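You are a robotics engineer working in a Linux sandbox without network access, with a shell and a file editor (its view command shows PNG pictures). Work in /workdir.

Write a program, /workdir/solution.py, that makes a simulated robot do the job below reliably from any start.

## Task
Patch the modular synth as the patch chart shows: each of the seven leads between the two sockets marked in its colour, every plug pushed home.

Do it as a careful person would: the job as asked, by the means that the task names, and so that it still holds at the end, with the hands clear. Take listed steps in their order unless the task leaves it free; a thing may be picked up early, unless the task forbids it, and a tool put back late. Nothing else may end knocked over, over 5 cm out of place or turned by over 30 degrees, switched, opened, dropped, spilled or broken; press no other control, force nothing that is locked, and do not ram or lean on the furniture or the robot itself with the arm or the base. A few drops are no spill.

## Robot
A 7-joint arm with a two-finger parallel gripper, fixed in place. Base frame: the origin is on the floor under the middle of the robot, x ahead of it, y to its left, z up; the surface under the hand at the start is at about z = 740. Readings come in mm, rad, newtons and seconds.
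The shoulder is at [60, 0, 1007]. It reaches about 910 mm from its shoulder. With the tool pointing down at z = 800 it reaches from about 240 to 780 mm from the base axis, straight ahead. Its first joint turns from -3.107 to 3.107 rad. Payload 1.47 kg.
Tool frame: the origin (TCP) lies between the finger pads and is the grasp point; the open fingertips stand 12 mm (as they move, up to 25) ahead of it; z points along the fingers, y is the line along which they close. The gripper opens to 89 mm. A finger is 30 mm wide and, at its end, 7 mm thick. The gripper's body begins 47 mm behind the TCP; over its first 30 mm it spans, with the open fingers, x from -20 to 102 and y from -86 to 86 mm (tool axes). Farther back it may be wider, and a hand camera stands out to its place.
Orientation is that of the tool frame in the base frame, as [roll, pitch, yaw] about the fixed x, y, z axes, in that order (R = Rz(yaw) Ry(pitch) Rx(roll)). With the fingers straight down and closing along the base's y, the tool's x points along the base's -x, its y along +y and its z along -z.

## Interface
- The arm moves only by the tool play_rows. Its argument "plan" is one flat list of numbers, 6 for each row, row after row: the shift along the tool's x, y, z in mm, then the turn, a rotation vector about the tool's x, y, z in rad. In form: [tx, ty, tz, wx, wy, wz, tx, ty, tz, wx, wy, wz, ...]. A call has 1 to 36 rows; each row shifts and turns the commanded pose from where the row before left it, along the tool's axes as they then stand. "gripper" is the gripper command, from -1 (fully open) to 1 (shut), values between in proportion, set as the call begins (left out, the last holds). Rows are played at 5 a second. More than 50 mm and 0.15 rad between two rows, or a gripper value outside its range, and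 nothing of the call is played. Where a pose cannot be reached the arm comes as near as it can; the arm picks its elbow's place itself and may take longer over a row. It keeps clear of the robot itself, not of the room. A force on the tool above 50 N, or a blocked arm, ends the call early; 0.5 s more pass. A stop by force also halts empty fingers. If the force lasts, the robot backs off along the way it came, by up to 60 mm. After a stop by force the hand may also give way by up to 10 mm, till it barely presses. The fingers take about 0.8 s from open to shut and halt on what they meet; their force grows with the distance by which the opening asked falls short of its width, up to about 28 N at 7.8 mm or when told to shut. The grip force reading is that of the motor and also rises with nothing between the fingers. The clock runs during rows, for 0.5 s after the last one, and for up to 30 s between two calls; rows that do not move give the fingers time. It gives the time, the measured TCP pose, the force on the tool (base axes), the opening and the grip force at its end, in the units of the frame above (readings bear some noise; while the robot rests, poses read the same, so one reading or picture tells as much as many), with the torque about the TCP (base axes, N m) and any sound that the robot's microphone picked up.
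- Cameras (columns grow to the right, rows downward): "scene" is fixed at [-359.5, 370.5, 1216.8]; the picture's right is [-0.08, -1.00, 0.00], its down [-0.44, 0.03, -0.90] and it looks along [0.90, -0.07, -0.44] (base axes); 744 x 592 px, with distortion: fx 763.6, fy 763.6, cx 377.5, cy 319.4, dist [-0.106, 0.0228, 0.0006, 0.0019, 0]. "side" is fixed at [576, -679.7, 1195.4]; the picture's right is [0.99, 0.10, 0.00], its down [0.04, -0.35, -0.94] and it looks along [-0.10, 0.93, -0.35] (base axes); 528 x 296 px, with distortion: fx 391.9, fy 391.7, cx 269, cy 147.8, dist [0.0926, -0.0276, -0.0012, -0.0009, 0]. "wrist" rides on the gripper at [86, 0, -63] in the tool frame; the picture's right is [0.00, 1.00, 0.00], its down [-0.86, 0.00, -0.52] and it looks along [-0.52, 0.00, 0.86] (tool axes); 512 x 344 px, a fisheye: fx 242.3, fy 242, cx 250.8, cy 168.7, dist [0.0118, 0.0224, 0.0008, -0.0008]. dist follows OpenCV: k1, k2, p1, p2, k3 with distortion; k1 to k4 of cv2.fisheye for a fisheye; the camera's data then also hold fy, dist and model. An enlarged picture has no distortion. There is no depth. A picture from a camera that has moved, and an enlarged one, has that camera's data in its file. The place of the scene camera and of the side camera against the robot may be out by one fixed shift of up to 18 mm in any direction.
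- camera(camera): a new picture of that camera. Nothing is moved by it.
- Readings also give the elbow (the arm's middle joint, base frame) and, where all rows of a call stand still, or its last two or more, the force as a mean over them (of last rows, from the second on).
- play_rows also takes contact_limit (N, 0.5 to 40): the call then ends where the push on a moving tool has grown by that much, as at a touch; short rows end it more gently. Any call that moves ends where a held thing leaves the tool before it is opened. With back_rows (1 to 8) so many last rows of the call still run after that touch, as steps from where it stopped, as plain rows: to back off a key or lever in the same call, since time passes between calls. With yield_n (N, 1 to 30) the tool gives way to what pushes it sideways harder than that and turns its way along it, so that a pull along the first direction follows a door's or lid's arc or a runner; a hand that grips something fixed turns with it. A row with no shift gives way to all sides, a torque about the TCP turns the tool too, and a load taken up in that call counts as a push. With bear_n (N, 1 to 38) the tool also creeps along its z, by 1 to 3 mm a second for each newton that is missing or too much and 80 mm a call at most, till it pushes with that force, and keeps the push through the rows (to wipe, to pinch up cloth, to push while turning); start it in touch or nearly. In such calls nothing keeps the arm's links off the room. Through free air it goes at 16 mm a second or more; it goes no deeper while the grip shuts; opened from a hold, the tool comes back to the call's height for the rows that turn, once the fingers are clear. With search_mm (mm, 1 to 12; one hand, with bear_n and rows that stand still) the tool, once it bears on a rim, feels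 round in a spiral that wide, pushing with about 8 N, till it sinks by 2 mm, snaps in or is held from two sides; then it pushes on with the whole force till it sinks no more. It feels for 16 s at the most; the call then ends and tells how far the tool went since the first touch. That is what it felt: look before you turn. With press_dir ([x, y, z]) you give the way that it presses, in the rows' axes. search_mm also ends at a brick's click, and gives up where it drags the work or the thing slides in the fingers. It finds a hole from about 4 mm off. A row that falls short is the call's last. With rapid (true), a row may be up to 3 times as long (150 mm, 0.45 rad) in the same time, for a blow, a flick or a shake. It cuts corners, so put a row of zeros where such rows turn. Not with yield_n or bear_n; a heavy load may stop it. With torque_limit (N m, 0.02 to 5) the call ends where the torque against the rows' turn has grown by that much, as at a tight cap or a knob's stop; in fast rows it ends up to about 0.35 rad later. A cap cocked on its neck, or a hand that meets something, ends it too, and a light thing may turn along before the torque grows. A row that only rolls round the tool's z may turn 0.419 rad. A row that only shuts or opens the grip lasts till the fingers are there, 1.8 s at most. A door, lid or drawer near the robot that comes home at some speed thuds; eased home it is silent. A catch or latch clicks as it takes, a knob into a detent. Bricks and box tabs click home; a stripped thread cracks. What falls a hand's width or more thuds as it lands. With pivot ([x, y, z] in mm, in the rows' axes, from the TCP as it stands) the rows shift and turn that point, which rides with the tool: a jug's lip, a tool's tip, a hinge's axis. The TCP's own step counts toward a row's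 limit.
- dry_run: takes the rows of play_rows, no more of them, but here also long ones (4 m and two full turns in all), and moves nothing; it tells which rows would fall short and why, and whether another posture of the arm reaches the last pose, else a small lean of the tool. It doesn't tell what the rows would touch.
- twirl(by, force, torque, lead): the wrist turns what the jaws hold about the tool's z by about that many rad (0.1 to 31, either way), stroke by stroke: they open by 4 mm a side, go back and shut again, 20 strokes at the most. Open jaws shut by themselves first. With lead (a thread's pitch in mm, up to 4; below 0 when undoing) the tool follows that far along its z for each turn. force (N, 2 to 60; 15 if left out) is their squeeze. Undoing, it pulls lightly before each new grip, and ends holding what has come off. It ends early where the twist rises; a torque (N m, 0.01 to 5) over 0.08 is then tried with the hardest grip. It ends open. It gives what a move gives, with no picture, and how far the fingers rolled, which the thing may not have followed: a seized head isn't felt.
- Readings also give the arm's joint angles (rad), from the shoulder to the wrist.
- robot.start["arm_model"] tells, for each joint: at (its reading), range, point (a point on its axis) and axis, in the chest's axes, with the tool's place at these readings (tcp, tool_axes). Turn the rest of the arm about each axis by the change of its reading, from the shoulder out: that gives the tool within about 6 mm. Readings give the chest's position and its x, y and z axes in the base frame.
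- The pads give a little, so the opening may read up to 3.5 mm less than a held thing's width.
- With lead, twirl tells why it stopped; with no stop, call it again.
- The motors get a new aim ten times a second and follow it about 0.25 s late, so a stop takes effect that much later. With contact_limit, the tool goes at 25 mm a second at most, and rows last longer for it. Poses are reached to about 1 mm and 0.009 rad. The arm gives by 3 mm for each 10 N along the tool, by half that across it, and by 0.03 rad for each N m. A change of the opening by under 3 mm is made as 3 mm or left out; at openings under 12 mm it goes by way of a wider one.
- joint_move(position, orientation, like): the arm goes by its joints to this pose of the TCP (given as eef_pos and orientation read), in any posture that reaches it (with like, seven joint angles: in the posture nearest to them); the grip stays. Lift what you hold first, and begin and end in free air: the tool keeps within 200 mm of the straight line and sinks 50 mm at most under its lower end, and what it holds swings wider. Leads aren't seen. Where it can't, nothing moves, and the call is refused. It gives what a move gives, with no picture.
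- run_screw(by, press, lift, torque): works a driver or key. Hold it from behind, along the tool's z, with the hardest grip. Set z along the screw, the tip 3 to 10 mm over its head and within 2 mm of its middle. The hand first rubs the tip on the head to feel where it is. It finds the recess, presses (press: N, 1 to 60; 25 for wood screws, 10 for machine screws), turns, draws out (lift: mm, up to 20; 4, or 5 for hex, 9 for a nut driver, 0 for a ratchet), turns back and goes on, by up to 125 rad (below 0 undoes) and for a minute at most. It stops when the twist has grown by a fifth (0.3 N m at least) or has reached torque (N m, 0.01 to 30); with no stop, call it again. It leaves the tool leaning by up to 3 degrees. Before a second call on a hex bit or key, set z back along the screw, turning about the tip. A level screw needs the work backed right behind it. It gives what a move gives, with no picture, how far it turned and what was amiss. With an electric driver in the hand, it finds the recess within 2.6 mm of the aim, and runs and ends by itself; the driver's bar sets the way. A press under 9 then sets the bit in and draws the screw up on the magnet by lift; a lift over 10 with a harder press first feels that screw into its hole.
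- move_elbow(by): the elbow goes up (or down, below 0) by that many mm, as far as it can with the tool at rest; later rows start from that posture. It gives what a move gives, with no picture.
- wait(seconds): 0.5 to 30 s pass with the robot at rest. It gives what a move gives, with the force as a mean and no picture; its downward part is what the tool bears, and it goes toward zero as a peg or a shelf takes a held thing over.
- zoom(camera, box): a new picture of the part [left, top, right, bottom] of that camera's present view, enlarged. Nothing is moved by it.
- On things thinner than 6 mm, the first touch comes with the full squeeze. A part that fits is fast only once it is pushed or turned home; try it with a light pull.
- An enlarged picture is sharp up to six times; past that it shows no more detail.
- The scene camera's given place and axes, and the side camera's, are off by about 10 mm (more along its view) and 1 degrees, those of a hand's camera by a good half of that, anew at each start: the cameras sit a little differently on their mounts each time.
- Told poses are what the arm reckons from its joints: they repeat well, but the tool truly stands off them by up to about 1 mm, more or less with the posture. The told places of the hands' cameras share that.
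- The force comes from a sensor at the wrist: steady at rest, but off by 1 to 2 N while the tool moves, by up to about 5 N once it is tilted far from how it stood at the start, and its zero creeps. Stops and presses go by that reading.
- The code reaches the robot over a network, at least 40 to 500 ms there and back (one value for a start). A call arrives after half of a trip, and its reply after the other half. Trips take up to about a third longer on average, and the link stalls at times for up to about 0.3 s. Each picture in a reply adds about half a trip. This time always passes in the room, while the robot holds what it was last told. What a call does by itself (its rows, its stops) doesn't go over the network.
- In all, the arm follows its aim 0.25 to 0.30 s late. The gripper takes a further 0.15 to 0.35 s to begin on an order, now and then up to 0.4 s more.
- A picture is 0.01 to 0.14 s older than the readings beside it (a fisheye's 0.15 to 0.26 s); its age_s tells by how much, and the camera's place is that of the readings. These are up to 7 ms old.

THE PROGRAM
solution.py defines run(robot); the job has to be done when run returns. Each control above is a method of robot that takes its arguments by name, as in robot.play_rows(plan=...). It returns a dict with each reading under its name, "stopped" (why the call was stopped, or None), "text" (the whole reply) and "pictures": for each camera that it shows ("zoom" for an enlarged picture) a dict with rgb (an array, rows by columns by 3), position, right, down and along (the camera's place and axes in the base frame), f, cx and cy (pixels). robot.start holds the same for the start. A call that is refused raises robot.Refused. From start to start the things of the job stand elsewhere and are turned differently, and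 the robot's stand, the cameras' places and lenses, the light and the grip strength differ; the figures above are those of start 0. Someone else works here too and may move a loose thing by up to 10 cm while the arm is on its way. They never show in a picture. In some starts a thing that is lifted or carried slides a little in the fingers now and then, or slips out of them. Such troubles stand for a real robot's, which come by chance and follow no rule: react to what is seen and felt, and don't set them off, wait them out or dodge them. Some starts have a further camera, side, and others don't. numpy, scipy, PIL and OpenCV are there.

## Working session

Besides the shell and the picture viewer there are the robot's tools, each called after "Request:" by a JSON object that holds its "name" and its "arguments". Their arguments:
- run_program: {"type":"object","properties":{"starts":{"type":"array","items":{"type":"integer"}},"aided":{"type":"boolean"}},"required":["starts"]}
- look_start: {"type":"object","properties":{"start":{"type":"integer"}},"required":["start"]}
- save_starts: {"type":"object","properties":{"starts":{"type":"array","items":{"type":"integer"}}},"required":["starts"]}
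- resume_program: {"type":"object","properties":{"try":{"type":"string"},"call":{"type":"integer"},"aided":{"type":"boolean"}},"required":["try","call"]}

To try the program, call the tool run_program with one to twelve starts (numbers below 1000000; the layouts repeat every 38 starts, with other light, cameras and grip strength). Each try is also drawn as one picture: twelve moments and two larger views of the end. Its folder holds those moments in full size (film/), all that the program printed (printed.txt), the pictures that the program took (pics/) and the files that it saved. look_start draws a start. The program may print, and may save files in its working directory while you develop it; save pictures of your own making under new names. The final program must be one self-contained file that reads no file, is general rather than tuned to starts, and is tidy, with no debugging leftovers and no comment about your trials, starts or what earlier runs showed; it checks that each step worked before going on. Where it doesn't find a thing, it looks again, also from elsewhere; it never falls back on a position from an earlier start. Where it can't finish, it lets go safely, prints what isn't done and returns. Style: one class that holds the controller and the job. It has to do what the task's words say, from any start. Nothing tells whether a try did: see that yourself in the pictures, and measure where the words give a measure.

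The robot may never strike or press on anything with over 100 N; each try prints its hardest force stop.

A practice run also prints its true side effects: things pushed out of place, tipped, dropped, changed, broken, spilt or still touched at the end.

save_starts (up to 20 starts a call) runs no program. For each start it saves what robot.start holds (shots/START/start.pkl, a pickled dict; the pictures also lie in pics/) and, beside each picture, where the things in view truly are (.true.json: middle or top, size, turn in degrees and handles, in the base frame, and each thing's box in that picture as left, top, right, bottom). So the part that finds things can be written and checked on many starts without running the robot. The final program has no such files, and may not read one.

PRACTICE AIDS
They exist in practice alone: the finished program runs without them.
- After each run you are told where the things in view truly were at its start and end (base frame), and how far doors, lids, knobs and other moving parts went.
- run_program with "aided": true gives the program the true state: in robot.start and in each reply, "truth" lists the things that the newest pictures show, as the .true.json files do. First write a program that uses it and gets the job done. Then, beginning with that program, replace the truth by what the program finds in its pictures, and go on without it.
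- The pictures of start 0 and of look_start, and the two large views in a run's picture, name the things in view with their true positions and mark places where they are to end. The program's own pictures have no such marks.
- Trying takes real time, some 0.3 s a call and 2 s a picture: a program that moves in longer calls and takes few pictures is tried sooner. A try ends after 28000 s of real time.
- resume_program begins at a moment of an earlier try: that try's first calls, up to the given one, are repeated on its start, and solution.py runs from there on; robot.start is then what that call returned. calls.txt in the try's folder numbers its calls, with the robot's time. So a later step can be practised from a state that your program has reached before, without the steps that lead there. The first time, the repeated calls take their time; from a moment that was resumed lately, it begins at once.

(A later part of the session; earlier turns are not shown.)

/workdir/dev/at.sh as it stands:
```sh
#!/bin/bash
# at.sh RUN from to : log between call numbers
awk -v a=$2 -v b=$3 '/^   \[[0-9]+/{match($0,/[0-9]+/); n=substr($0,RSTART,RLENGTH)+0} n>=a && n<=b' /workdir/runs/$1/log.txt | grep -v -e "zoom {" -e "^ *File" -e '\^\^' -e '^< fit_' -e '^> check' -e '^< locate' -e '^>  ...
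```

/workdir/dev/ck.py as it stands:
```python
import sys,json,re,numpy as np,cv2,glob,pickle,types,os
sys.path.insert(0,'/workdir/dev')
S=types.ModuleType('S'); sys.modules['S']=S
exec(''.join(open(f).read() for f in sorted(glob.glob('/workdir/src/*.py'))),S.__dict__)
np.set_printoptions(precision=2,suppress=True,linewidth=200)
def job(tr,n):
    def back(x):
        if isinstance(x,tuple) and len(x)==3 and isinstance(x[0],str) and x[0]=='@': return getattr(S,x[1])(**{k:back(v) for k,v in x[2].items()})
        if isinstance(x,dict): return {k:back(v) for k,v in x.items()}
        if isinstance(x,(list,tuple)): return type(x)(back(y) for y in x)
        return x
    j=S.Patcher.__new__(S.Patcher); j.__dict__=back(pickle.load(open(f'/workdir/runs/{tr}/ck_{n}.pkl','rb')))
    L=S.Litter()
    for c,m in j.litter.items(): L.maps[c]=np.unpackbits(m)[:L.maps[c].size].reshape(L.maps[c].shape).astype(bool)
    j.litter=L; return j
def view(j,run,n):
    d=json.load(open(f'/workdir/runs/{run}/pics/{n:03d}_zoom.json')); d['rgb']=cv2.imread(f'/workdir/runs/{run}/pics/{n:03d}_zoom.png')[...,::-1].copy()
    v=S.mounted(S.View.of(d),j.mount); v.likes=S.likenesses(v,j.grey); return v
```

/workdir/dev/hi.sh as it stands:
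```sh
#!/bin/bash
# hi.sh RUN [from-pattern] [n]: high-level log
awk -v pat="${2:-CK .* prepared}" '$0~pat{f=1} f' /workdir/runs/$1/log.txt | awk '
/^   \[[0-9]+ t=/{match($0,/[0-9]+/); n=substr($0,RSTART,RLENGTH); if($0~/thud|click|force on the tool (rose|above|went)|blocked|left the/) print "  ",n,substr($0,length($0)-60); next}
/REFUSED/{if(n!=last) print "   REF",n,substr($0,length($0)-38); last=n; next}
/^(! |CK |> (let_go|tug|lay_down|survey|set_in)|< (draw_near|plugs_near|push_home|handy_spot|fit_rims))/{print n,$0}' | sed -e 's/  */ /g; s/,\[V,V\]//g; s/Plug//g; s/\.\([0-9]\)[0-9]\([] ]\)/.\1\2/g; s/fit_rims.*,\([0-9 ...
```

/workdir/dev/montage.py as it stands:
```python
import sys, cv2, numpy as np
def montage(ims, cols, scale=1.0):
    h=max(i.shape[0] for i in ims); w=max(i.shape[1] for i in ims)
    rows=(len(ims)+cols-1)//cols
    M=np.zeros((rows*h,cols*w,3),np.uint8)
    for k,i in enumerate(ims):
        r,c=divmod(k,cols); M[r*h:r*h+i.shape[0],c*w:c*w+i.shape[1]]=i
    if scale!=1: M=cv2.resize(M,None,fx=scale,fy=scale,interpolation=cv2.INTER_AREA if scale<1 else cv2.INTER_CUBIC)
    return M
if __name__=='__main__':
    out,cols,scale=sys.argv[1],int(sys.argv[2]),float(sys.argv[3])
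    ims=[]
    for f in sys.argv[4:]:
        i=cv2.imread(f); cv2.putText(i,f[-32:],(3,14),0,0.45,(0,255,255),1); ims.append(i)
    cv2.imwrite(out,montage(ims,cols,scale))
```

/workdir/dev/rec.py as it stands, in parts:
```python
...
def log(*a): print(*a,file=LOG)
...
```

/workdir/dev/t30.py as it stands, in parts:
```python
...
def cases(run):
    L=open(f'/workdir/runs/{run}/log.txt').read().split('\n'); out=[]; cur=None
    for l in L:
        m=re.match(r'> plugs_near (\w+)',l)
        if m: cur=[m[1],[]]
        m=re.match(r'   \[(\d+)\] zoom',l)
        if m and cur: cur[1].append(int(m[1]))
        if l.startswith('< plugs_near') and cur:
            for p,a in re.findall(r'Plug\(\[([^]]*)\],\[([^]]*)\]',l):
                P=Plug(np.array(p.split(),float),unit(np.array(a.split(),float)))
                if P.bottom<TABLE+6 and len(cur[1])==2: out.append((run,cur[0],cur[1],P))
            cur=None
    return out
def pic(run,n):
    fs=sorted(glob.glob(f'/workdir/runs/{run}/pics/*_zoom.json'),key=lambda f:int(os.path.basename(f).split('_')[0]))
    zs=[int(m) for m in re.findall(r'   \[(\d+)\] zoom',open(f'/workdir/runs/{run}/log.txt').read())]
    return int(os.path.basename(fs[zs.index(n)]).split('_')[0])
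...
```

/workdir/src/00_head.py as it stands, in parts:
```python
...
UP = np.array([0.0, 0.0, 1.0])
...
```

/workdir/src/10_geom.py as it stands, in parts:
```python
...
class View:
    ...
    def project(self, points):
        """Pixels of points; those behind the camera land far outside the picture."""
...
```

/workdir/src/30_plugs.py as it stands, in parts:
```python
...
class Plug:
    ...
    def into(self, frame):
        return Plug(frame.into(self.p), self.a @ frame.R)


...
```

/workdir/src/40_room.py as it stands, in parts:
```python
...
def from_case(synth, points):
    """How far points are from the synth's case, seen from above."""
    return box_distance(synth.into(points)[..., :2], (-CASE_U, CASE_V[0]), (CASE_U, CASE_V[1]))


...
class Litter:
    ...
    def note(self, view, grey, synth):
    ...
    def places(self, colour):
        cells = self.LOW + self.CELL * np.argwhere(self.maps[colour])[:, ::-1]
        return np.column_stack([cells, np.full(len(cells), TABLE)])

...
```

```bash
cd /workdir && dev/hi.sh 042_start24 'CK .* green' 90 | grep -v -e '! take' -e '! plug_in' -e '! grasp Failed: the fingers did'; grep -n "force on the tool" runs/042_start24/log.txt | grep -v contact_limit | cut -c1-250
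```

```text
 CK 466 green
473 < plugs_near [[([391.7 -1.4 745.1],[-0.4 -0.8 0. ])],[([359.0 16.0 745.3],[-0.4 -0.9 0. ])]]
475 < draw_near [([391.7 -1.4 745.1],[-0.4 -0.8 0. ]),Grip(105,1,4,0)]
488 > lay_down blue
488 < handy_spot ([290.8 243.5 745.3],[-0.5 0.8 0. ])
501 < plugs_near [[([278.7 245.5 745.1],[-0.7 0.6 -0.1 ])],[([324.2 92.6 745.1 ],[-0.6 -0.7 -0.0])]]
503 < draw_near [([278.7 245.5 745.1],[-0.7 0.6 -0.1 ]),Grip(75,-1,28,0)]
   rims 0.8
526 > set_in blue [0,5] 0.54
   rims 1.8 1.8 1.7 1.7 1.7 1.7 1.7 1.6 1.7 1.5
592 < push_home True
603 < plugs_near [[([421.3 25.5 750.8],[-0.6 -0.0 -0.7])]]
605 < draw_near [([421.3 25.5 750.8],[-0.6 -0.0 -0.7]),Grip(75,-1,28,35)]
611 ! grasp Failed: the fingers met something beside the blue plug
611 > let_go blue
625 < plugs_near [[([421.3 24.6 751.5 ],[-0.6 -0.0 -0.8 ])]]
627 < draw_near [([421.3 24.6 751.5 ],[-0.6 -0.0 -0.8 ]),Grip(45,1,12,-15)]
635 > lay_down blue
635 < handy_spot ([360.2 115.5 745.3],[-0.1 0.9 0. ])
650 < plugs_near [[([364.0 86.6 745.0],[ 0.5 -0.8 -0.2])]]
652 < draw_near [([364.0 86.6 745.0],[ 0.5 -0.8 -0.2]),Grip(75,-1,28,0)]
665 ! close_on Failed: the fingers did not close on the blue plug's barrel
665 > let_go blue
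679 < plugs_near [[([372.4 73.1 745.1],[ 0.3 -0.9 0. ])]]
681 < draw_near [([372.4 73.1 745.1],[ 0.3 -0.9 0. ]),Grip(75,-1,28,0)]
   rims 0.8
 REF 695 ng [ 1.1 0.6 0. 3. 1.2 -1.5 0.4]
 REF 696 ng [ 1.1 0.6 0. 3. 1.2 -1.5 0.4]
 REF 697 ng [ 1. 0.5 0.1 3. 1.3 -1.3 0.4]
 REF 698 ng [ 1.1 0.6 0. 3. 1.2 -1.5 0.4]
699 ! bring Failed: the arm fell short of its pose
699 > let_go blue
702 > lay_down blue
702 < handy_spot ([316.8 128.2 745.3],[-0.7 0.6 0. ])
725 < plugs_near [[([317.0 104.1 745.2],[-0.8 -0.5 -0. ])]]
727 < draw_near [([317.0 104.1 745.2],[-0.8 -0.5 -0. ]),Grip(79,-1,28,0)]
735 ! close_on Failed: the fingers did not close on the blue plug's barrel
735 > let_go blue
750 < plugs_near [[([319.2 103.5 745.1],[-0.8 -0.5 -0. ])]]
752 < draw_near [([319.2 103.5 745.1],[-0.8 -0.5 -0. ]),Grip(75,-1,28,8)]
753 ! grasp Failed: there is no room at the blue plug
753 > let_go blue
769 < plugs_near [[([319.8 104.0 745.1],[-0.8 -0.5 0. ])]]
771 < draw_near [([319.8 104.0 745.1],[-0.8 -0.5 0. ]),Grip(75,1,20,0)]
780 > lay_down blue
780 < handy_spot ([316.8 128.2 745.3],[-0.5 0.8 0. ])
794 < plugs_near [[([315.2 105.0 745.2],[-0.9 -0.3 -0. ])]]
796 < draw_near [([315.2 105.0 745.2],[-0.9 -0.3 -0. ]),Grip(89,1,27,0)]
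805 > lay_down blue
805 < handy_spot ([315.4 88.2 745.3],[-0.7 0.6 0. ])
818 < plugs_near [[([319.8 63.8 745.2],[-0.8 -0.5 -0.0])]]
820 < draw_near [([319.8 63.8 745.2],[-0.8 -0.5 -0.0]),Grip(79,-1,28,0)]
   rims 0.9
 REF 833 ng [ 1.1 -0.2 -0. 3. 1.5 -0.7 0.5]
838 > set_in blue [0,2] -0.38
   rims 1.6 1.7 1.5
859 < push_home True
861 CK 862 blue
870 < plugs_near [[([ 429.6 -301.9 745. ],[ 0.4 0.9 -0. ])],[([ 396.4 -296.5 745.6],[-0.1 0.9 0.0])]]
873 < draw_near [([ 429.6 -301.9 745. ],[ 0.4 0.9 -0. ]),Grip(75,-1,28,0)]
879 ! grasp Failed: the fingers met something beside the orange plug
879 > let_go orange
894 < plugs_near [[([ 429.3 -301.5 744.8],[ 0.4 0.9 -0. ])],[([ 394.3 -295.8 745.5],[-0.1 0.9 0.0])]]
896 < draw_near [([ 429.3 -301.5 744.8],[ 0.4 0.9 -0. ]),Grip(60,1,15,0)]
905 > lay_down orange
905 < handy_spot ([ 402.5 -275.0 745.3],[0.7 0.6 0. ])
916 < plugs_near [[([ 404.6 -276.7 744.8],[0.8 0.5 0. ])],[([ 414.7 -293.2 744.7],[0.6 0.7 0. ])]]
919 < draw_near [([ 404.6 -276.7 744.8],[0.8 0.5 0. ]),Grip(75,-1,28,-8)]
   rims 0.6
945 > set_in orange [0,6] 1.01
   rims 1.4 1.6 1.5
965 < push_home True
976 < plugs_near [[([342.3 6.7 747.1],[-0.7 0.4 -0.4])]]
978 < draw_near [([342.3 6.7 747.1],[-0.7 0.4 -0.4]),Grip(75,-1,28,15)]
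   rims 1.2
994 > set_in orange [0,7] 1.01
   rims 1.6 1.5 1.6
1398:   [735 t=1163.4] play_rows 2 {'gripper': 1.0} p=[336.6, 114.3, 775.2] F=[0.6, 2.1, 6.0] w=0.0 q=[0.4, -0.0, 0.0, 2.7, -0.1, 0.7, -0.1]  stopped in row 2: the force on the tool passed its limit at 50 N (the  
```

```bash
cd /workdir && dev/at.sh 042_start24 727 737; grep -A1 '> check_synth' runs/042_start24/log.txt | head -3; grep -e '< check_synth' -e '< find_socket' -e '> set_in' runs/042_start24/log.txt | cut -c1-110 | tail -22; ls runs/042_start24 | grep -E '^(n|d)_0[4-8]' | tr '\n' ' '
```

```text
 [727] jm p=[340.6 117.8 823.2] F=[-0.4 1.6 0.9] w=21.6 
< draw_near [Plug([317.02 104.14 745.22],[-0.84 -0.54 -0. ]),Grip(79,-1,28,0)]
> grasp blue Plug([317.02 104.14 745.22],[-0.84 -0.54 -0. ]) Grip(79,-1,28,0)
 [728] r 1 p=[340.4 117.7 823.4] F=[-0.3 1.6 0.8] w=21.6 
> seen_anew blue Plug([317.02 104.14 745.22],[-0.84 -0.54 -0. ]) 1.00
< seen_anew Plug([316.35 104.14 745.44],[-0.84 -0.54 0.06])
 [730] r 3 p=[331.3 113.3 785.5] F=[-0.2 1.7 0.8] w=21.6 
 [731] r 2 p=[332.6 112.6 774.7] F=[-0.3 1.8 0.8] w=21.2 
> seen_anew blue Plug([316.35 104.14 745.44],[-0.84 -0.54 0.06]) 2.00
< seen_anew Plug([314.92 103.63 745.09],[-0.84 -0.54 0.08])
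 [733] r 8 {lim: 3.0} p=[332.6 112.6 767.1] F=[-0.6 1.7 1.1] w=21.6 STOP8
 [734] r 1 p=[332.9 112.9 768.2] F=[-0.3 1.8 0.7] w=21.6 
> close_on blue Plug([-13.14 -0. 27.12],[-0.99 -0. 0.16]) Grip(79,-1,28,0)
 [735] r 2 {g: 1.0} p=[336.6 114.3 775.2] F=[0.6 2.1 6.0] w=0.0 STOP2
! close_on Failed: the fingers did not close on the blue plug's barrel
! grasp Failed: the fingers did not close on the blue plug's barrel
! take Failed: the fingers did not close on the blue plug's barrel
! plug_in Failed: the fingers did not close on the blue plug's barrel
> let_go blue
> release
> check_synth
   [617 t=988.8] joint_move 0  p=[397.2, 54.3, 937.8] F=[0.5, 1.5, 2.4] w=21.9 q=[0.5, -0.5, 0.2, 2.9, -1.2, 1.0, 1.8]   
--
> set_in green [0,4] -0.51
< find_socket [474.6  -16.71 792.88]
> set_in green [1,7] 0.19
< find_socket [ 514.27 -120.79  792.88]
> set_in blue [0,5] 0.54
< find_socket [466.69 -55.64 792.88]
< check_synth {(0, 7), (0, 0), (0, 3), (0, 9), (1, 8), (0, 6), (0, 2), (1, 6), (0, 8), (1, 3), (1, 9)}
< check_synth {(0, 7), (0, 0), (0, 3), (0, 9), (1, 8), (0, 6), (0, 2), (1, 6), (0, 8), (1, 3), (1, 9)}
< check_synth {(0, 7), (0, 3), (0, 9), (1, 8), (0, 6), (0, 2), (1, 6), (0, 8), (1, 3), (1, 9)}
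< check_synth {(0, 7), (0, 0), (0, 3), (0, 9), (1, 8), (0, 6), (0, 2), (1, 6), (0, 8), (1, 3), (1, 9)}
< check_synth {(0, 7), (0, 0), (0, 3), (0, 9), (1, 8), (0, 6), (0, 2), (1, 6), (0, 8), (1, 3), (1, 9)}
> set_in blue [0,2] -0.38
< find_socket [455.85  70.68 792.88]
< check_synth {(0, 7), (0, 3), (0, 9), (1, 8), (0, 6), (1, 6), (0, 8), (1, 3), (1, 9)}
> set_in orange [0,6] 1.01
< find_socket [450.92 -68.19 792.88]
> set_in orange [0,7] 1.01
< find_socket [ 449.04 -103.57  792.88]
> set_in white [0,9] 0.49
< find_socket [ 446.37 -173.53  792.88]
> set_in white [0,8] 0.14
< find_socket [ 447.41 -138.59  792.88]
d_0415_withdraw.jpg d_0466_withdraw.jpg d_0489_draw_out.jpg d_0493_lay_down.jpg d_0595_withdraw.jpg d_0616_let_go.jpg d_0643_lay_down.jpg d_0670_let_go.jpg d_0711_lay_down.jpg d_0714_let_go.jpg d_0740_let_go.jpg d_0759_let_go.jpg d_0787_lay_down.jpg d_0811_lay_down.jpg d_0862_withdraw.jpg d_0884_let_go.jpg n_0612_f_grasp.jpg n_0613_w_grasp.jpg n_0666_f_grasp.jpg n_0667_w_grasp.jpg n_0700_f_bring.jpg n_0701_w_bring.jpg n_0736_f_grasp.jpg n_0737_w_grasp.jpg n_0755_f_grasp.jpg n_0756_w_grasp.jpg n_0880_f_grasp.jpg n_0881_w_grasp.jpg 
```

```bash
cd /workdir && awk '/CK .* green/{f=1} f' runs/042_start24/log.txt | awk 'match($0,/F=\[[^]]*\]/){s=substr($0,RSTART+3,RLENGTH-4); split(s,a,","); if (sqrt(a[1]^2+a[2]^2)>5 && $0!~/bear_n/) print}' | cut -c1-150 | head -20; echo; awk '/CK .* green/{f=1} f' runs/042_start21/log.txt | awk 'match($0,/F=\[[^]]*\]/){s=substr($0,RSTART+3,RLENGTH-4); split(s,a,","); if (sqrt(a[1]^2+a[2]^2)>5 && $0!~/bear_n/) print}' | cut -c1-150 | head; dev/hi.sh 042_start21 'CK .* green' 24
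```

```text
   [484 t=783.4] play_rows 1 {'contact_limit': 18} p=[396.5, 9.9, 787.7] F=[2.9, 5.2, -0.3] w=10.0 q=[-0.0, -0.1, -0.0, 2.8, 0.7, 0.4, 1.4]   
   [638 t=1027.0] joint_move 0  p=[364.1, 100.5, 911.9] F=[5.6, -9.2, -5.1] w=10.4 q=[0.1, -0.4, -0.2, 2.7, 0.6, 1.0, -2.1]   

   [495 t=935.9] play_rows 1 {'contact_limit': 18} p=[417.1, 41.1, 789.1] F=[3.1, 4.8, -2.1] w=10.1 q=[0.1, -0.0, -0.0, 2.7, 0.6, 0.4, 1.5]   
 CK 477 green
484 < plugs_near [[([411.6 29.9 745.2],[-0.4 -0.8 0. ])],[([374.5 49.6 745.3],[-0.4 -0.9 0. ])]]
486 < draw_near [([411.6 29.9 745.2],[-0.4 -0.8 0. ]),Grip(105,1,4,0)]
499 > lay_down blue
499 < handy_spot ([291.7 273.3 745.7],[-0.7 0.6 0. ])
513 < plugs_near [[([298.4 259.6 745.3],[-0.9 0.2 0. ])],[([360.5 59.8 745.6],[-0.4 -0.8 0.0])]]
515 < draw_near [([360.5 59.8 745.6],[-0.4 -0.8 0.0]),Grip(75,-1,28,0)]
   rims 1.0
 REF 535 ng [-0.9 0. -0. 2.8 -1.5 -0.8 -0.2]
539 > set_in blue [0,5] 0.67
   rims 1.8
541 ! find_socket Failed: no socket is seen
541 ! set_in Failed: no socket is seen
541 ! plug_in Failed: no socket is seen
541 > let_go blue
546 > lay_down blue
546 < handy_spot ([404.7 -9.5 745.7],[0.1 0.9 0. ])
566 < plugs_near [[([377.7 6.4 745.1],[-0.6 0.6 -0.3 ])],[([403.1 -14.5 763.4],[0.2 0.9 0.3])]]
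569 < draw_near [([403.1 -14.5 763.4],[0.2 0.9 0.3]),Grip(75,-1,28,-15)]
   rims 0.9
592 > set_in blue [0,5] 1.07
   rims 1.8 1.7 1.5
611 < push_home True
623 < plugs_near [[([323.6 2.4 744.9],[-0.9 -0.1 -0.2])]]
```

```bash
cd /workdir/runs/042_start24 && python3 ../../dev/montage.py /tmp/m.png 4 0.62 d_0489_draw_out.jpg d_0595_withdraw.jpg n_0612_f_grasp.jpg d_0643_lay_down.jpg n_0666_f_grasp.jpg n_0667_w_grasp.jpg n_0736_f_grasp.jpg n_0737_w_grasp.jpg d_0787_lay_down.jpg n_0880_f_grasp.jpg n_0881_w_grasp.jpg d_0862_withdraw.jpg; cd /workdir; dev/at.sh 042_start24 482 494 | grep -v '^[<>]'; dev/at.sh 042_start24 634 643| grep -v '^[<>]'; dev/at.sh 042_start24 653 665 | grep -v '^>'
```

```text
 [482] r 1 p=[396.7 8.4 768.0] F=[0.5 1.0 1.4] w=21.9 
 [483] r 2 {g: 1.0} p=[396.7 8.4 767.9] F=[0.6 1.0 1.3] w=10.0 
 [484] r 1 {lim: 18} p=[396.5 9.9 787.7] F=[2.9 5.2 -0.3] w=10.0 
 [485] jm p=[388.7 43.8 885.5] F=[2.4 2.8 -2.4] w=10.0 
 [486] jm p=[359.9 217.2 864.5] F=[0.3 1.0 1.4] w=10.4 
 [487] jm p=[360.4 217.3 814.8] F=[0.0 1.2 1.4] w=10.4 
 [488] r 3 {lim: 18} p=[255.1 294.4 840.3] F=[0.5 1.1 1.1] w=10.4 
 [490] jm p=[295.8 233.1 815.1] F=[0.0 1.4 1.0] w=10.4 
 [491] r 1 p=[295.7 233.7 777.3] F=[-0.4 1.8 1.7] w=10.4 
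 [492] r 6 {lim: 3.0} p=[295.6 234.1 772.8] F=[-0.2 1.6 1.9] w=10.0 STOP6
 [494] r 3 {g: 0.51} p=[295.6 234.1 772.9] F=[0.0 1.4 1.0] w=22.4 
 [634] r 2 {g: 1.0} p=[414.5 18.6 782.3] F=[0.4 1.2 1.6] w=10.4 
 [635] r 2 p=[411.1 13.7 836.1] F=[0.0 1.5 1.2] w=10.4 
 [636] r 1 p=[409.9 14.1 865.0] F=[0.1 1.3 1.4] w=10.4 
 [637] jm p=[386.0 59.6 913.7] F=[0.3 1.2 1.6] w=10.4 
 [638] jm p=[364.1 100.5 911.9] F=[5.6 -9.2 -5.1] w=10.4 
 [639] jm p=[362.3 104.5 863.9] F=[0.4 0.8 1.5] w=10.4 
 [640] jm p=[362.3 104.4 798.7] F=[0.3 1.0 1.6] w=10.4 
 [641] r 1 p=[362.7 104.4 779.4] F=[0.6 0.9 2.2] w=10.4 
 [642] r 6 {lim: 3.0} p=[362.1 104.1 773.4] F=[0.6 0.6 1.8] w=10.4 STOP6
 [653] r 1 p=[358.8 92.5 828.2] F=[-0.2 1.6 1.1] w=22.4 
< seen_anew Plug([364.2 86.67 745.7 ],[ 0.52 -0.81 -0.27])
 [655] r 3 p=[359.7 93.9 790.3] F=[-0.1 1.7 1.2] w=22.4 
 [656] r 2 p=[358.8 94.9 779.1] F=[0.0 1.7 1.2] w=22.4 
< seen_anew Plug([366.93 82.26 745.7 ],[ 0.52 -0.81 -0.27])
 [658] r 3 p=[363.0 88.8 790.0] F=[-0.2 1.8 0.9] w=22.4 
 [659] r 2 p=[362.1 91.3 780.1] F=[-0.1 1.5 1.1] w=22.4 
< seen_anew Plug([371.05 75.63 745.7 ],[ 0.52 -0.81 -0.27])
 [661] r 3 p=[366.2 82.0 789.1] F=[-0.3 1.7 1.0] w=22.4 
 [662] r 2 p=[365.2 84.7 780.2] F=[-0.2 1.7 1.2] w=22.4 
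< seen_anew Plug([371.77 75.43 743.42],[ 0.4 -0.85 -0.34])
 [664] r 5 {lim: 3.0} p=[364.5 86.6 774.0] F=[-0.1 1.7 1.2] w=22.4 
 [665] r 2 {g: 1.0} p=[364.7 86.5 774.6] F=[-0.2 1.7 2.9] w=0.0 
! close_on Failed: the fingers did not close on the blue plug's barrel
! grasp Failed: the fingers did not close on the blue plug's barrel
```

View /tmp/m.png

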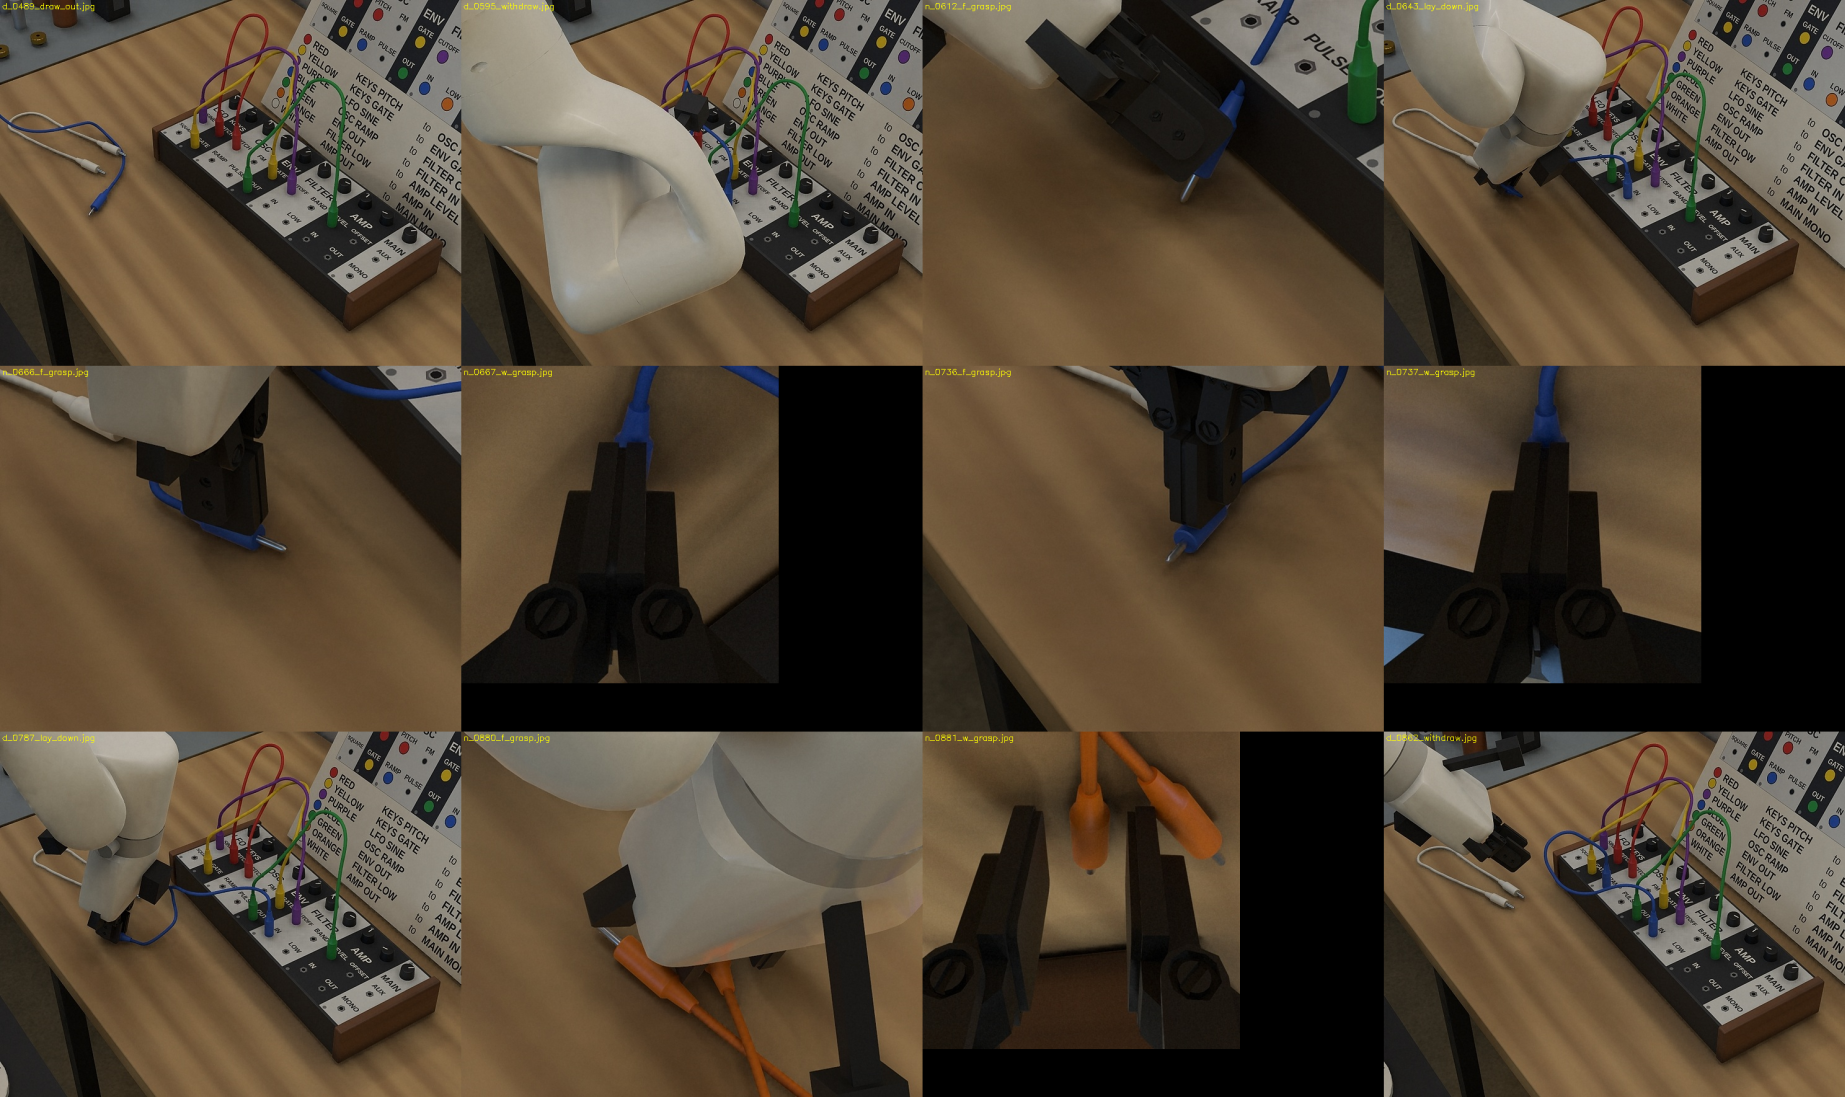

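```bash
cd /workdir && Q=1 dev/at.sh 042_start24 635 640 | grep -v '^[<>]'; cd dev && cat > /tmp/t.py <<'EOF'
from ck import *
from S import *
from t30 import pic
run='042_start16'
j=job(run,756); syn=j.room.synth
zs=[int(m) for m in re.findall(r'   \[(\d+)\] zoom',open(f'/workdir/runs/{run}/log.txt').read())]
def rep():
    P=j.litter.places('white'); d=from_case(syn,P); print(len(P),syn.into(P[d<12])[:,:2].round().tolist()[:30])
rep(); ims=[]
for n in [z for z in zs if 757<z<=766]:
    v=view(j,run,pic(run,n)); j.litter.note(v,j.grey,syn); rep(); im=v.rgb[...,::-1].copy(); P=j.litter.places('white'); d=from_case(syn,P)
    for q in v.project(P[d<12]+UP*3): cv2.circle(im,tuple(map(int,q)),3,(0,0,255),1)
    ims.append(im)
cv2.imwrite('/tmp/m.png',np.hstack(ims))
EOF
PYTHONPATH=. python3 /tmp/t.py; cd ..; dev/hi.sh 042_start12 'CK .* purple' 70 | grep -v -e '! take' -e '! plug_in' -e '! grasp Failed: the yellow plug is not' | awk '/CK .* yellow/{exit} 1'
```

```text
 [635] r 2 p=[411.1 13.7 836.1] F=[0.0 1.5 1.2] w=10.4 q=[-0.1 -0.2 0.0 2.7 0.4 0.5 2.5] 
 [636] r 1 p=[409.9 14.1 865.0] F=[0.1 1.3 1.4] w=10.4 q=[-0.1 -0.3 0.1 2.7 0.4 0.6 2.5] 
 [637] jm p=[386.0 59.6 913.7] F=[0.3 1.2 1.6] w=10.4 q=[0.0 -0.5 -0.0 2.7 0.5 0.9 0.2] 
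 [638] jm p=[364.1 100.5 911.9] F=[5.6 -9.2 -5.1] w=10.4 q=[0.1 -0.4 -0.2 2.7 0.6 1.0 -2.1] 
 [639] jm p=[362.3 104.5 863.9] F=[0.4 0.8 1.5] w=10.4 q=[0.2 -0.3 -0.1 2.7 0.6 0.9 -2.1] 
 [640] jm p=[362.3 104.4 798.7] F=[0.3 1.0 1.6] w=10.4 q=[0.2 -0.1 -0.2 2.7 0.8 0.7 -2.4] 
 CK 276 purple
283 < plugs_near [[([ 269.5 -198.5 745.1],[0.4 0.9 0. ])],[([ 309.5 -217.2 745.1],[0.4 0.9 0. ])]]
286 < draw_near [([ 309.5 -217.2 745.1],[0.4 0.9 0. ]),Grip(75,-1,28,0)]
   rims 0.9
 REF 305 ng [ 1.1 0.6 0.1 2.8 1.9 -1.3 0.2]
 REF 308 ng [ 0.6 -0.7 0. 3. 2.3 -0.4 0.5]
 REF 309 ng [ 0.6 -0.7 0. 3. 2.3 -0.4 0.5]
 REF 310 ng [ 0.6 -0.7 0. 3. 2.3 -0.4 0.5]
 REF 312 ng [ 1.1 0.6 0.1 2.8 1.9 -1.3 0.2]
 REF 313 ng [ 0.6 -0.7 0. 3. 2.3 -0.4 0.5]
 REF 314 ng [ 0.6 -0.7 0. 3. 2.3 -0.4 0.5]
 REF 315 ng [ 0.6 -0.7 0. 3. 2.3 -0.4 0.5]
 REF 317 ng [ 1.1 0.6 0.1 2.8 1.9 -1.3 0.2]
 REF 318 ng [ 0.6 -0.7 0. 3. 2.3 -0.4 0.5]
 REF 319 ng [ 0.6 -0.7 0. 3. 2.3 -0.4 0.5]
 REF 320 ng [ 0.6 -0.7 0. 3. 2.3 -0.4 0.5]
320 ! bring Failed: there is no way to the socket
320 > let_go yellow
323 > lay_down yellow
323 < handy_spot ([ 290.8 -142.4 745.5],[0.1 0.9 0. ])
340 < plugs_near [[([ 299.8 -148.8 745.1],[ 0.8 0.5 -0. ])]]
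343 < draw_near [([ 299.8 -148.8 745.1],[ 0.8 0.5 -0. ]),Grip(75,-1,28,8)]
   rims 1.4
 REF 355 ng [-1.3 -1.1 0.6 2.2 0.3 2. -1.4]
 REF 356 ng [-1.2 -0.8 0.5 2.2 0.2 1.9 0.2]
 REF 357 ng [-1.2 -0.8 0.5 2.2 0.2 1.9 0.2]
 REF 358 ng [-1.3 -1.1 0.6 2.2 0.3 2. -1.4]
 REF 359 ng [-1.2 -1. 0.5 2.2 0.2 2. -0.6]
362 ! lay_out Failed: the arm fell short of its pose
362 ! bring Failed: the arm fell short of its pose
362 > let_go yellow
365 > lay_down yellow
365 < handy_spot ([ 243.1 -279.9 745.5],[-0.5 0.8 0. ])
382 < plugs_near [[([ 294.5 -149.5 745.3],[-0.2 0.9 -0.0])],[([ 219.2 -265.2 745.1],[-0.3 0.9 -0. ])]]
384 < draw_near [([ 294.5 -149.5 745.3],[-0.2 0.9 -0.0]),Grip(89,-1,34,0)]
395 > lay_down yellow
395 < handy_spot ([ 294.1 -443.0 745.5],[-0.9 -0.3 0. ])
408 < plugs_near [[([ 263.2 -383.8 746.8],[-0.4 0.8 0.0])],[([ 293.3 -440.5 745.8],[-0.9 -0.4 0.0])]]
410 < draw_near [([ 263.2 -383.8 746.8],[-0.4 0.8 0.0]),Grip(75,-1,28,0)]
   rims 1.3
436 > set_in yellow [0,1] 0.99
   rims 1.5 1.5 1.5
455 < push_home True
467 < plugs_near [[([309.4 88.7 745.0],[-0.1 0.9 -0.2])]]
469 < draw_near [([309.4 88.7 745.0],[-0.1 0.9 -0.2]),Grip(75,-1,28,15)]
470 ! seen_anew Failed: the yellow plug is not where it was
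470 > let_go yellow
486 < plugs_near [[([309.2 89.1 745.0],[-0.1 0.9 -0.2])]]
488 < draw_near [([309.2 89.1 745.0],[-0.1 0.9 -0.2]),Grip(75,-1,28,15)]
489 ! seen_anew Failed: the yellow plug is not where it was
489 > let_go yellow
505 < plugs_near [[([309.4 88.9 745.0],[-0.1 0.9 -0.2])]]
507 < draw_near [([309.4 88.9 745.0],[-0.1 0.9 -0.2]),Grip(75,1,20,15)]
515 > lay_down yellow
515 < handy_spot ([408.5 171.5 745.5],[-0.7 0.6 0. ])
531 < plugs_near [[([423.5 165.4 745.4],[ 0.3 0.9 -0.0])]]
534 < draw_near [([423.5 165.4 745.4],[ 0.3 0.9 -0.0]),Grip(79,-1,28,0)]
   rims 1.2
552 > set_in yellow [1,4] 0.12
   rims 1.8 1.7 1.5
572 < push_home TrueTraceback (most recent call last):
  File "/tmp/t.py", line 1, in <module>
    from ck import *
  File "/workdir/dev/ck.py", line 1, in <module>
    import sys,json,re,numpy as np,cv2,glob,pickle,types,os
ModuleNotFoundError: No module named 'cv2'
```

View /tmp/m.png

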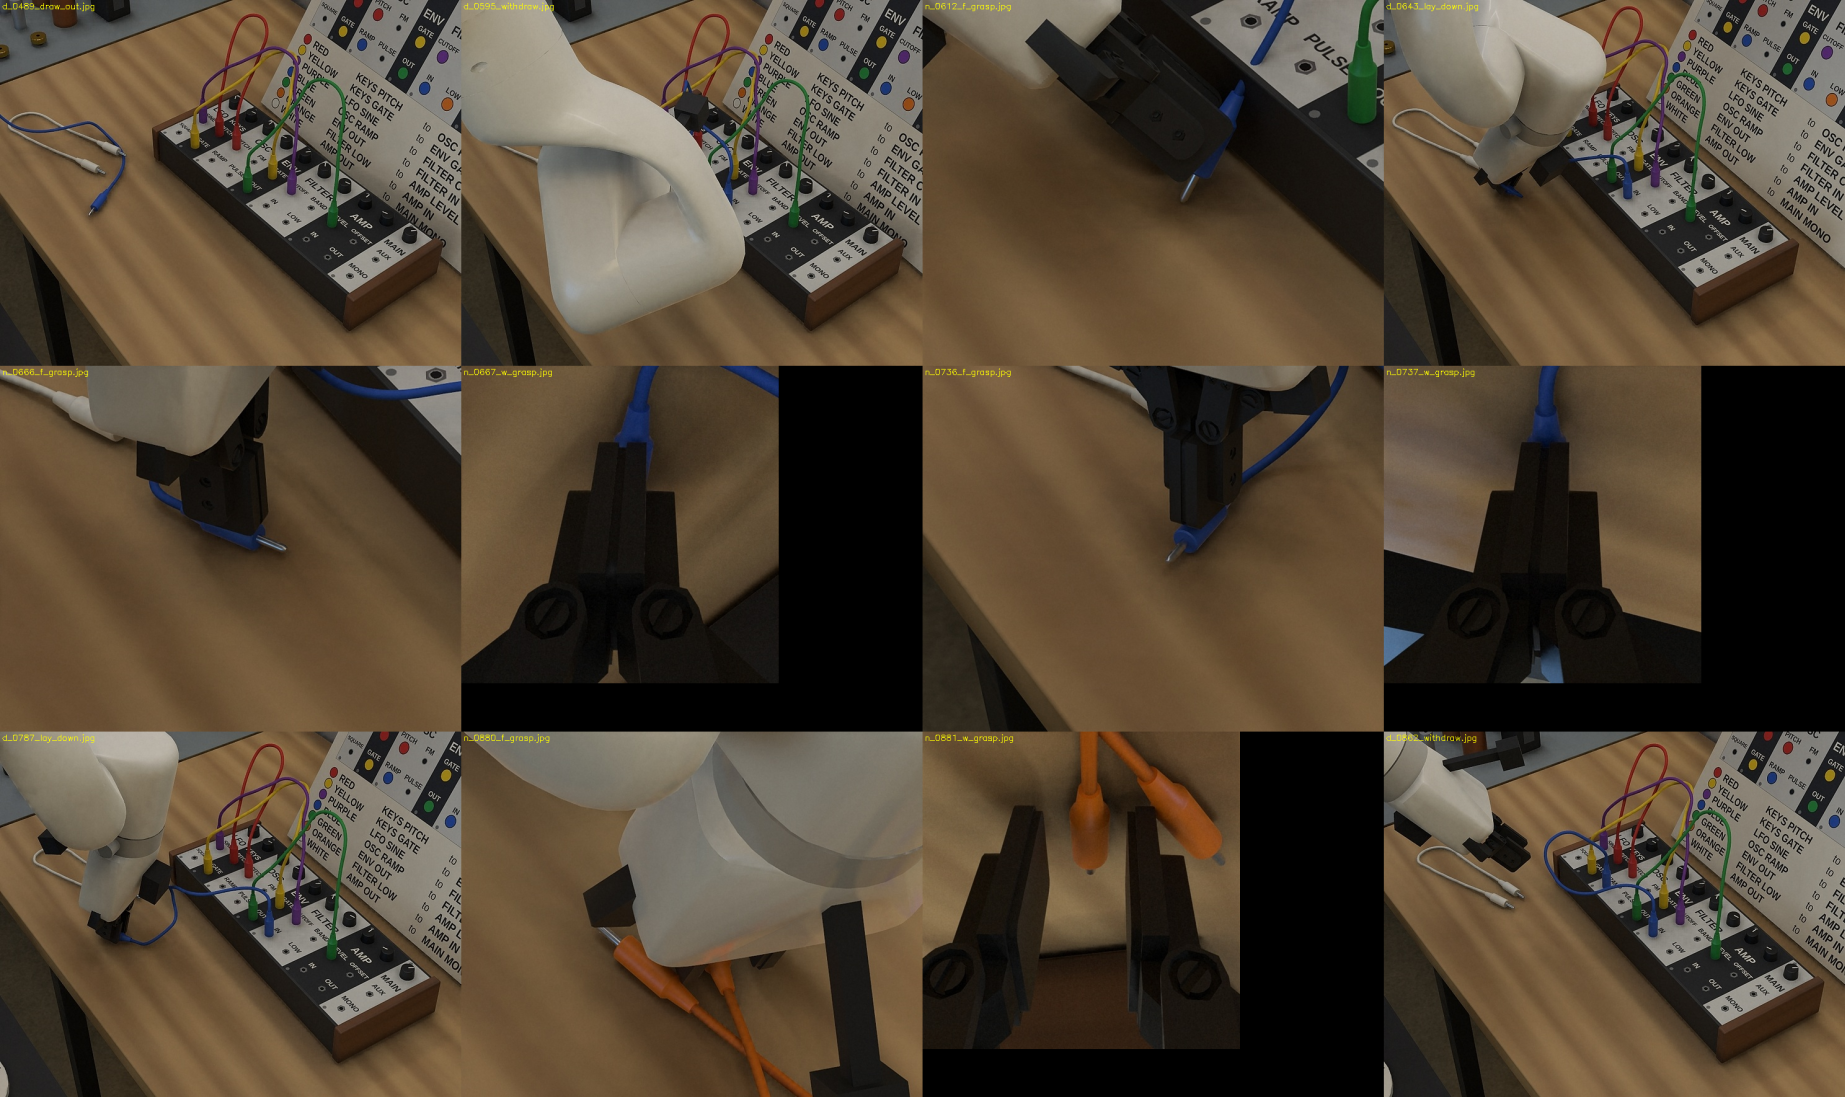

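```bash
cd /workdir/dev && cp /tmp/t.py tt.py && python3 tt.py && python3 -c "
import cv2; cv2.imwrite('/tmp/m2.png',cv2.imread('/tmp/m.png'))"
```

```text
9305 [[185.0, -42.0], [188.0, -39.0], [179.0, -42.0], [182.0, -39.0], [174.0, -42.0], [177.0, -39.0], [168.0, -43.0], [171.0, -40.0], [163.0, -43.0], [165.0, -40.0]]
9305 [[185.0, -42.0], [188.0, -39.0], [179.0, -42.0], [182.0, -39.0], [174.0, -42.0], [177.0, -39.0], [168.0, -43.0], [171.0, -40.0], [163.0, -43.0], [165.0, -40.0]]
9187 [[185.0, -42.0], [188.0, -39.0], [179.0, -42.0], [182.0, -39.0], [174.0, -42.0], [177.0, -39.0], [168.0, -43.0], [171.0, -40.0], [163.0, -43.0], [165.0, -40.0]]
```

View /tmp/m2.png

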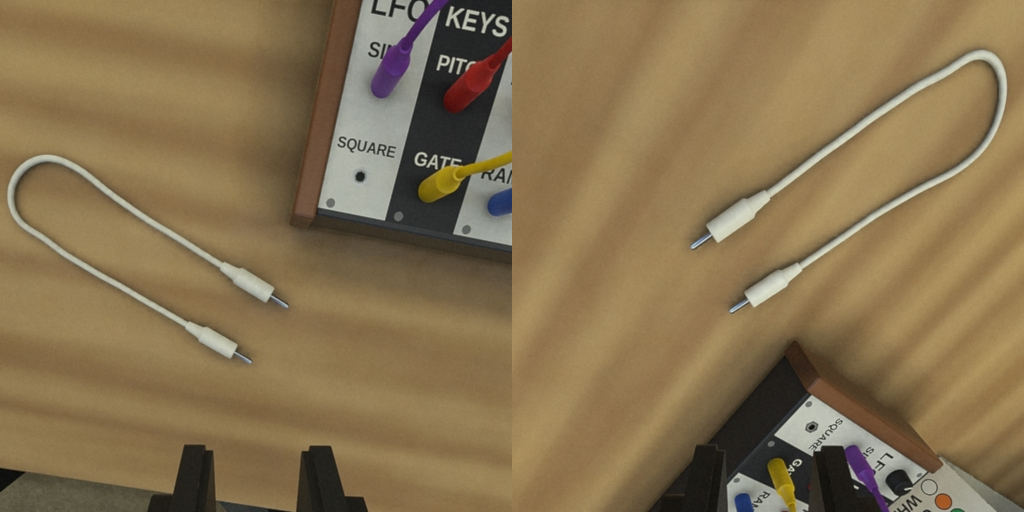

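```bash
cd /workdir && ls runs/042_start12 runs/042_start16 | grep -E '^(n|d)_0(3[5-9]|4[7-9])' | tr '\n' ' '; python3 dev/montage.py /tmp/m3.png 4 0.6 runs/042_start12/n_047* runs/042_start12/n_036* runs/042_start16/n_035* runs/042_start16/d_03[6-9]*; dev/at.sh 042_start12 467 471 | grep -v '^[>]'; grep -A3 '^   \[470\]' runs/042_start12/log.txt | grep fit_; dev/at.sh 042_start16 348 357 | grep -v '^[>]'
```

```text
d_0370_lay_down.jpg d_0373_let_go.jpg d_0396_draw_out.jpg d_0476_let_go.jpg d_0495_let_go.jpg n_0363_f_bring.jpg n_0364_w_bring.jpg n_0472_f_grasp.jpg n_0473_w_grasp.jpg n_0491_f_grasp.jpg n_0492_w_grasp.jpg d_0361_let_go.jpg d_0391_tug.jpg d_0495_withdraw.jpg n_0357_f_grasp.jpg n_0358_w_grasp.jpg  [467] r 1 p=[309.0 50.8 945.0] F=[0.6 0.2 -0.8] w=22.1 
< plugs_near [[Plug([309.47 88.78 745.01],[-0.15 0.95 -0.28]),[V,V]]]
 [469] jm p=[330.8 81.3 825.5] F=[0.4 0.3 -0.6] w=22.1 
< draw_near [Plug([309.47 88.78 745.01],[-0.15 0.95 -0.28]),Grip(75,-1,28,15)]
 [470] r 1 p=[331.2 81.4 825.6] F=[0.6 0.1 -0.8] w=22.1 
! seen_anew Failed: the yellow plug is not where it was
! grasp Failed: the yellow plug is not where it was
 [348] jm p=[301.4 275.4 803.5] F=[1.3 0.1 -0.8] w=22.1 
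< draw_near [Plug([361.59 305.15 754.87],[ 0.19 -0.6 -0.78]),Grip(75,-1,28,60)]
 [349] r 1 p=[301.3 275.4 803.7] F=[1.3 0.2 -0.9] w=22.1 
< seen_anew Plug([361.38 306.09 754.41],[ 0.14 -0.62 -0.77])
 [351] r 3 p=[326.6 294.9 782.4] F=[1.4 0.2 -0.9] w=22.1 
 [352] r 2 p=[335.9 300.7 779.0] F=[1.3 0.1 -0.9] w=22.1 
< seen_anew Plug([361.27 307.09 755.48],[ 0.08 -0.66 -0.75])
 [354] r 5 {lim: 3.0} p=[338.8 303.4 777.7] F=[1.4 0.2 -0.8] w=22.1 STOP5
 [355] r 1 p=[337.8 303.3 777.6] F=[1.6 0.1 -1.0] w=22.1 
 [356] r 2 {g: 1.0} p=[337.1 302.7 778.2] F=[-0.8 -0.4 -0.2] w=7.7 
! close_on Failed: the fingers did not close on the yellow plug's barrel
! grasp Failed: the fingers did not close on the yellow plug's barrel
```

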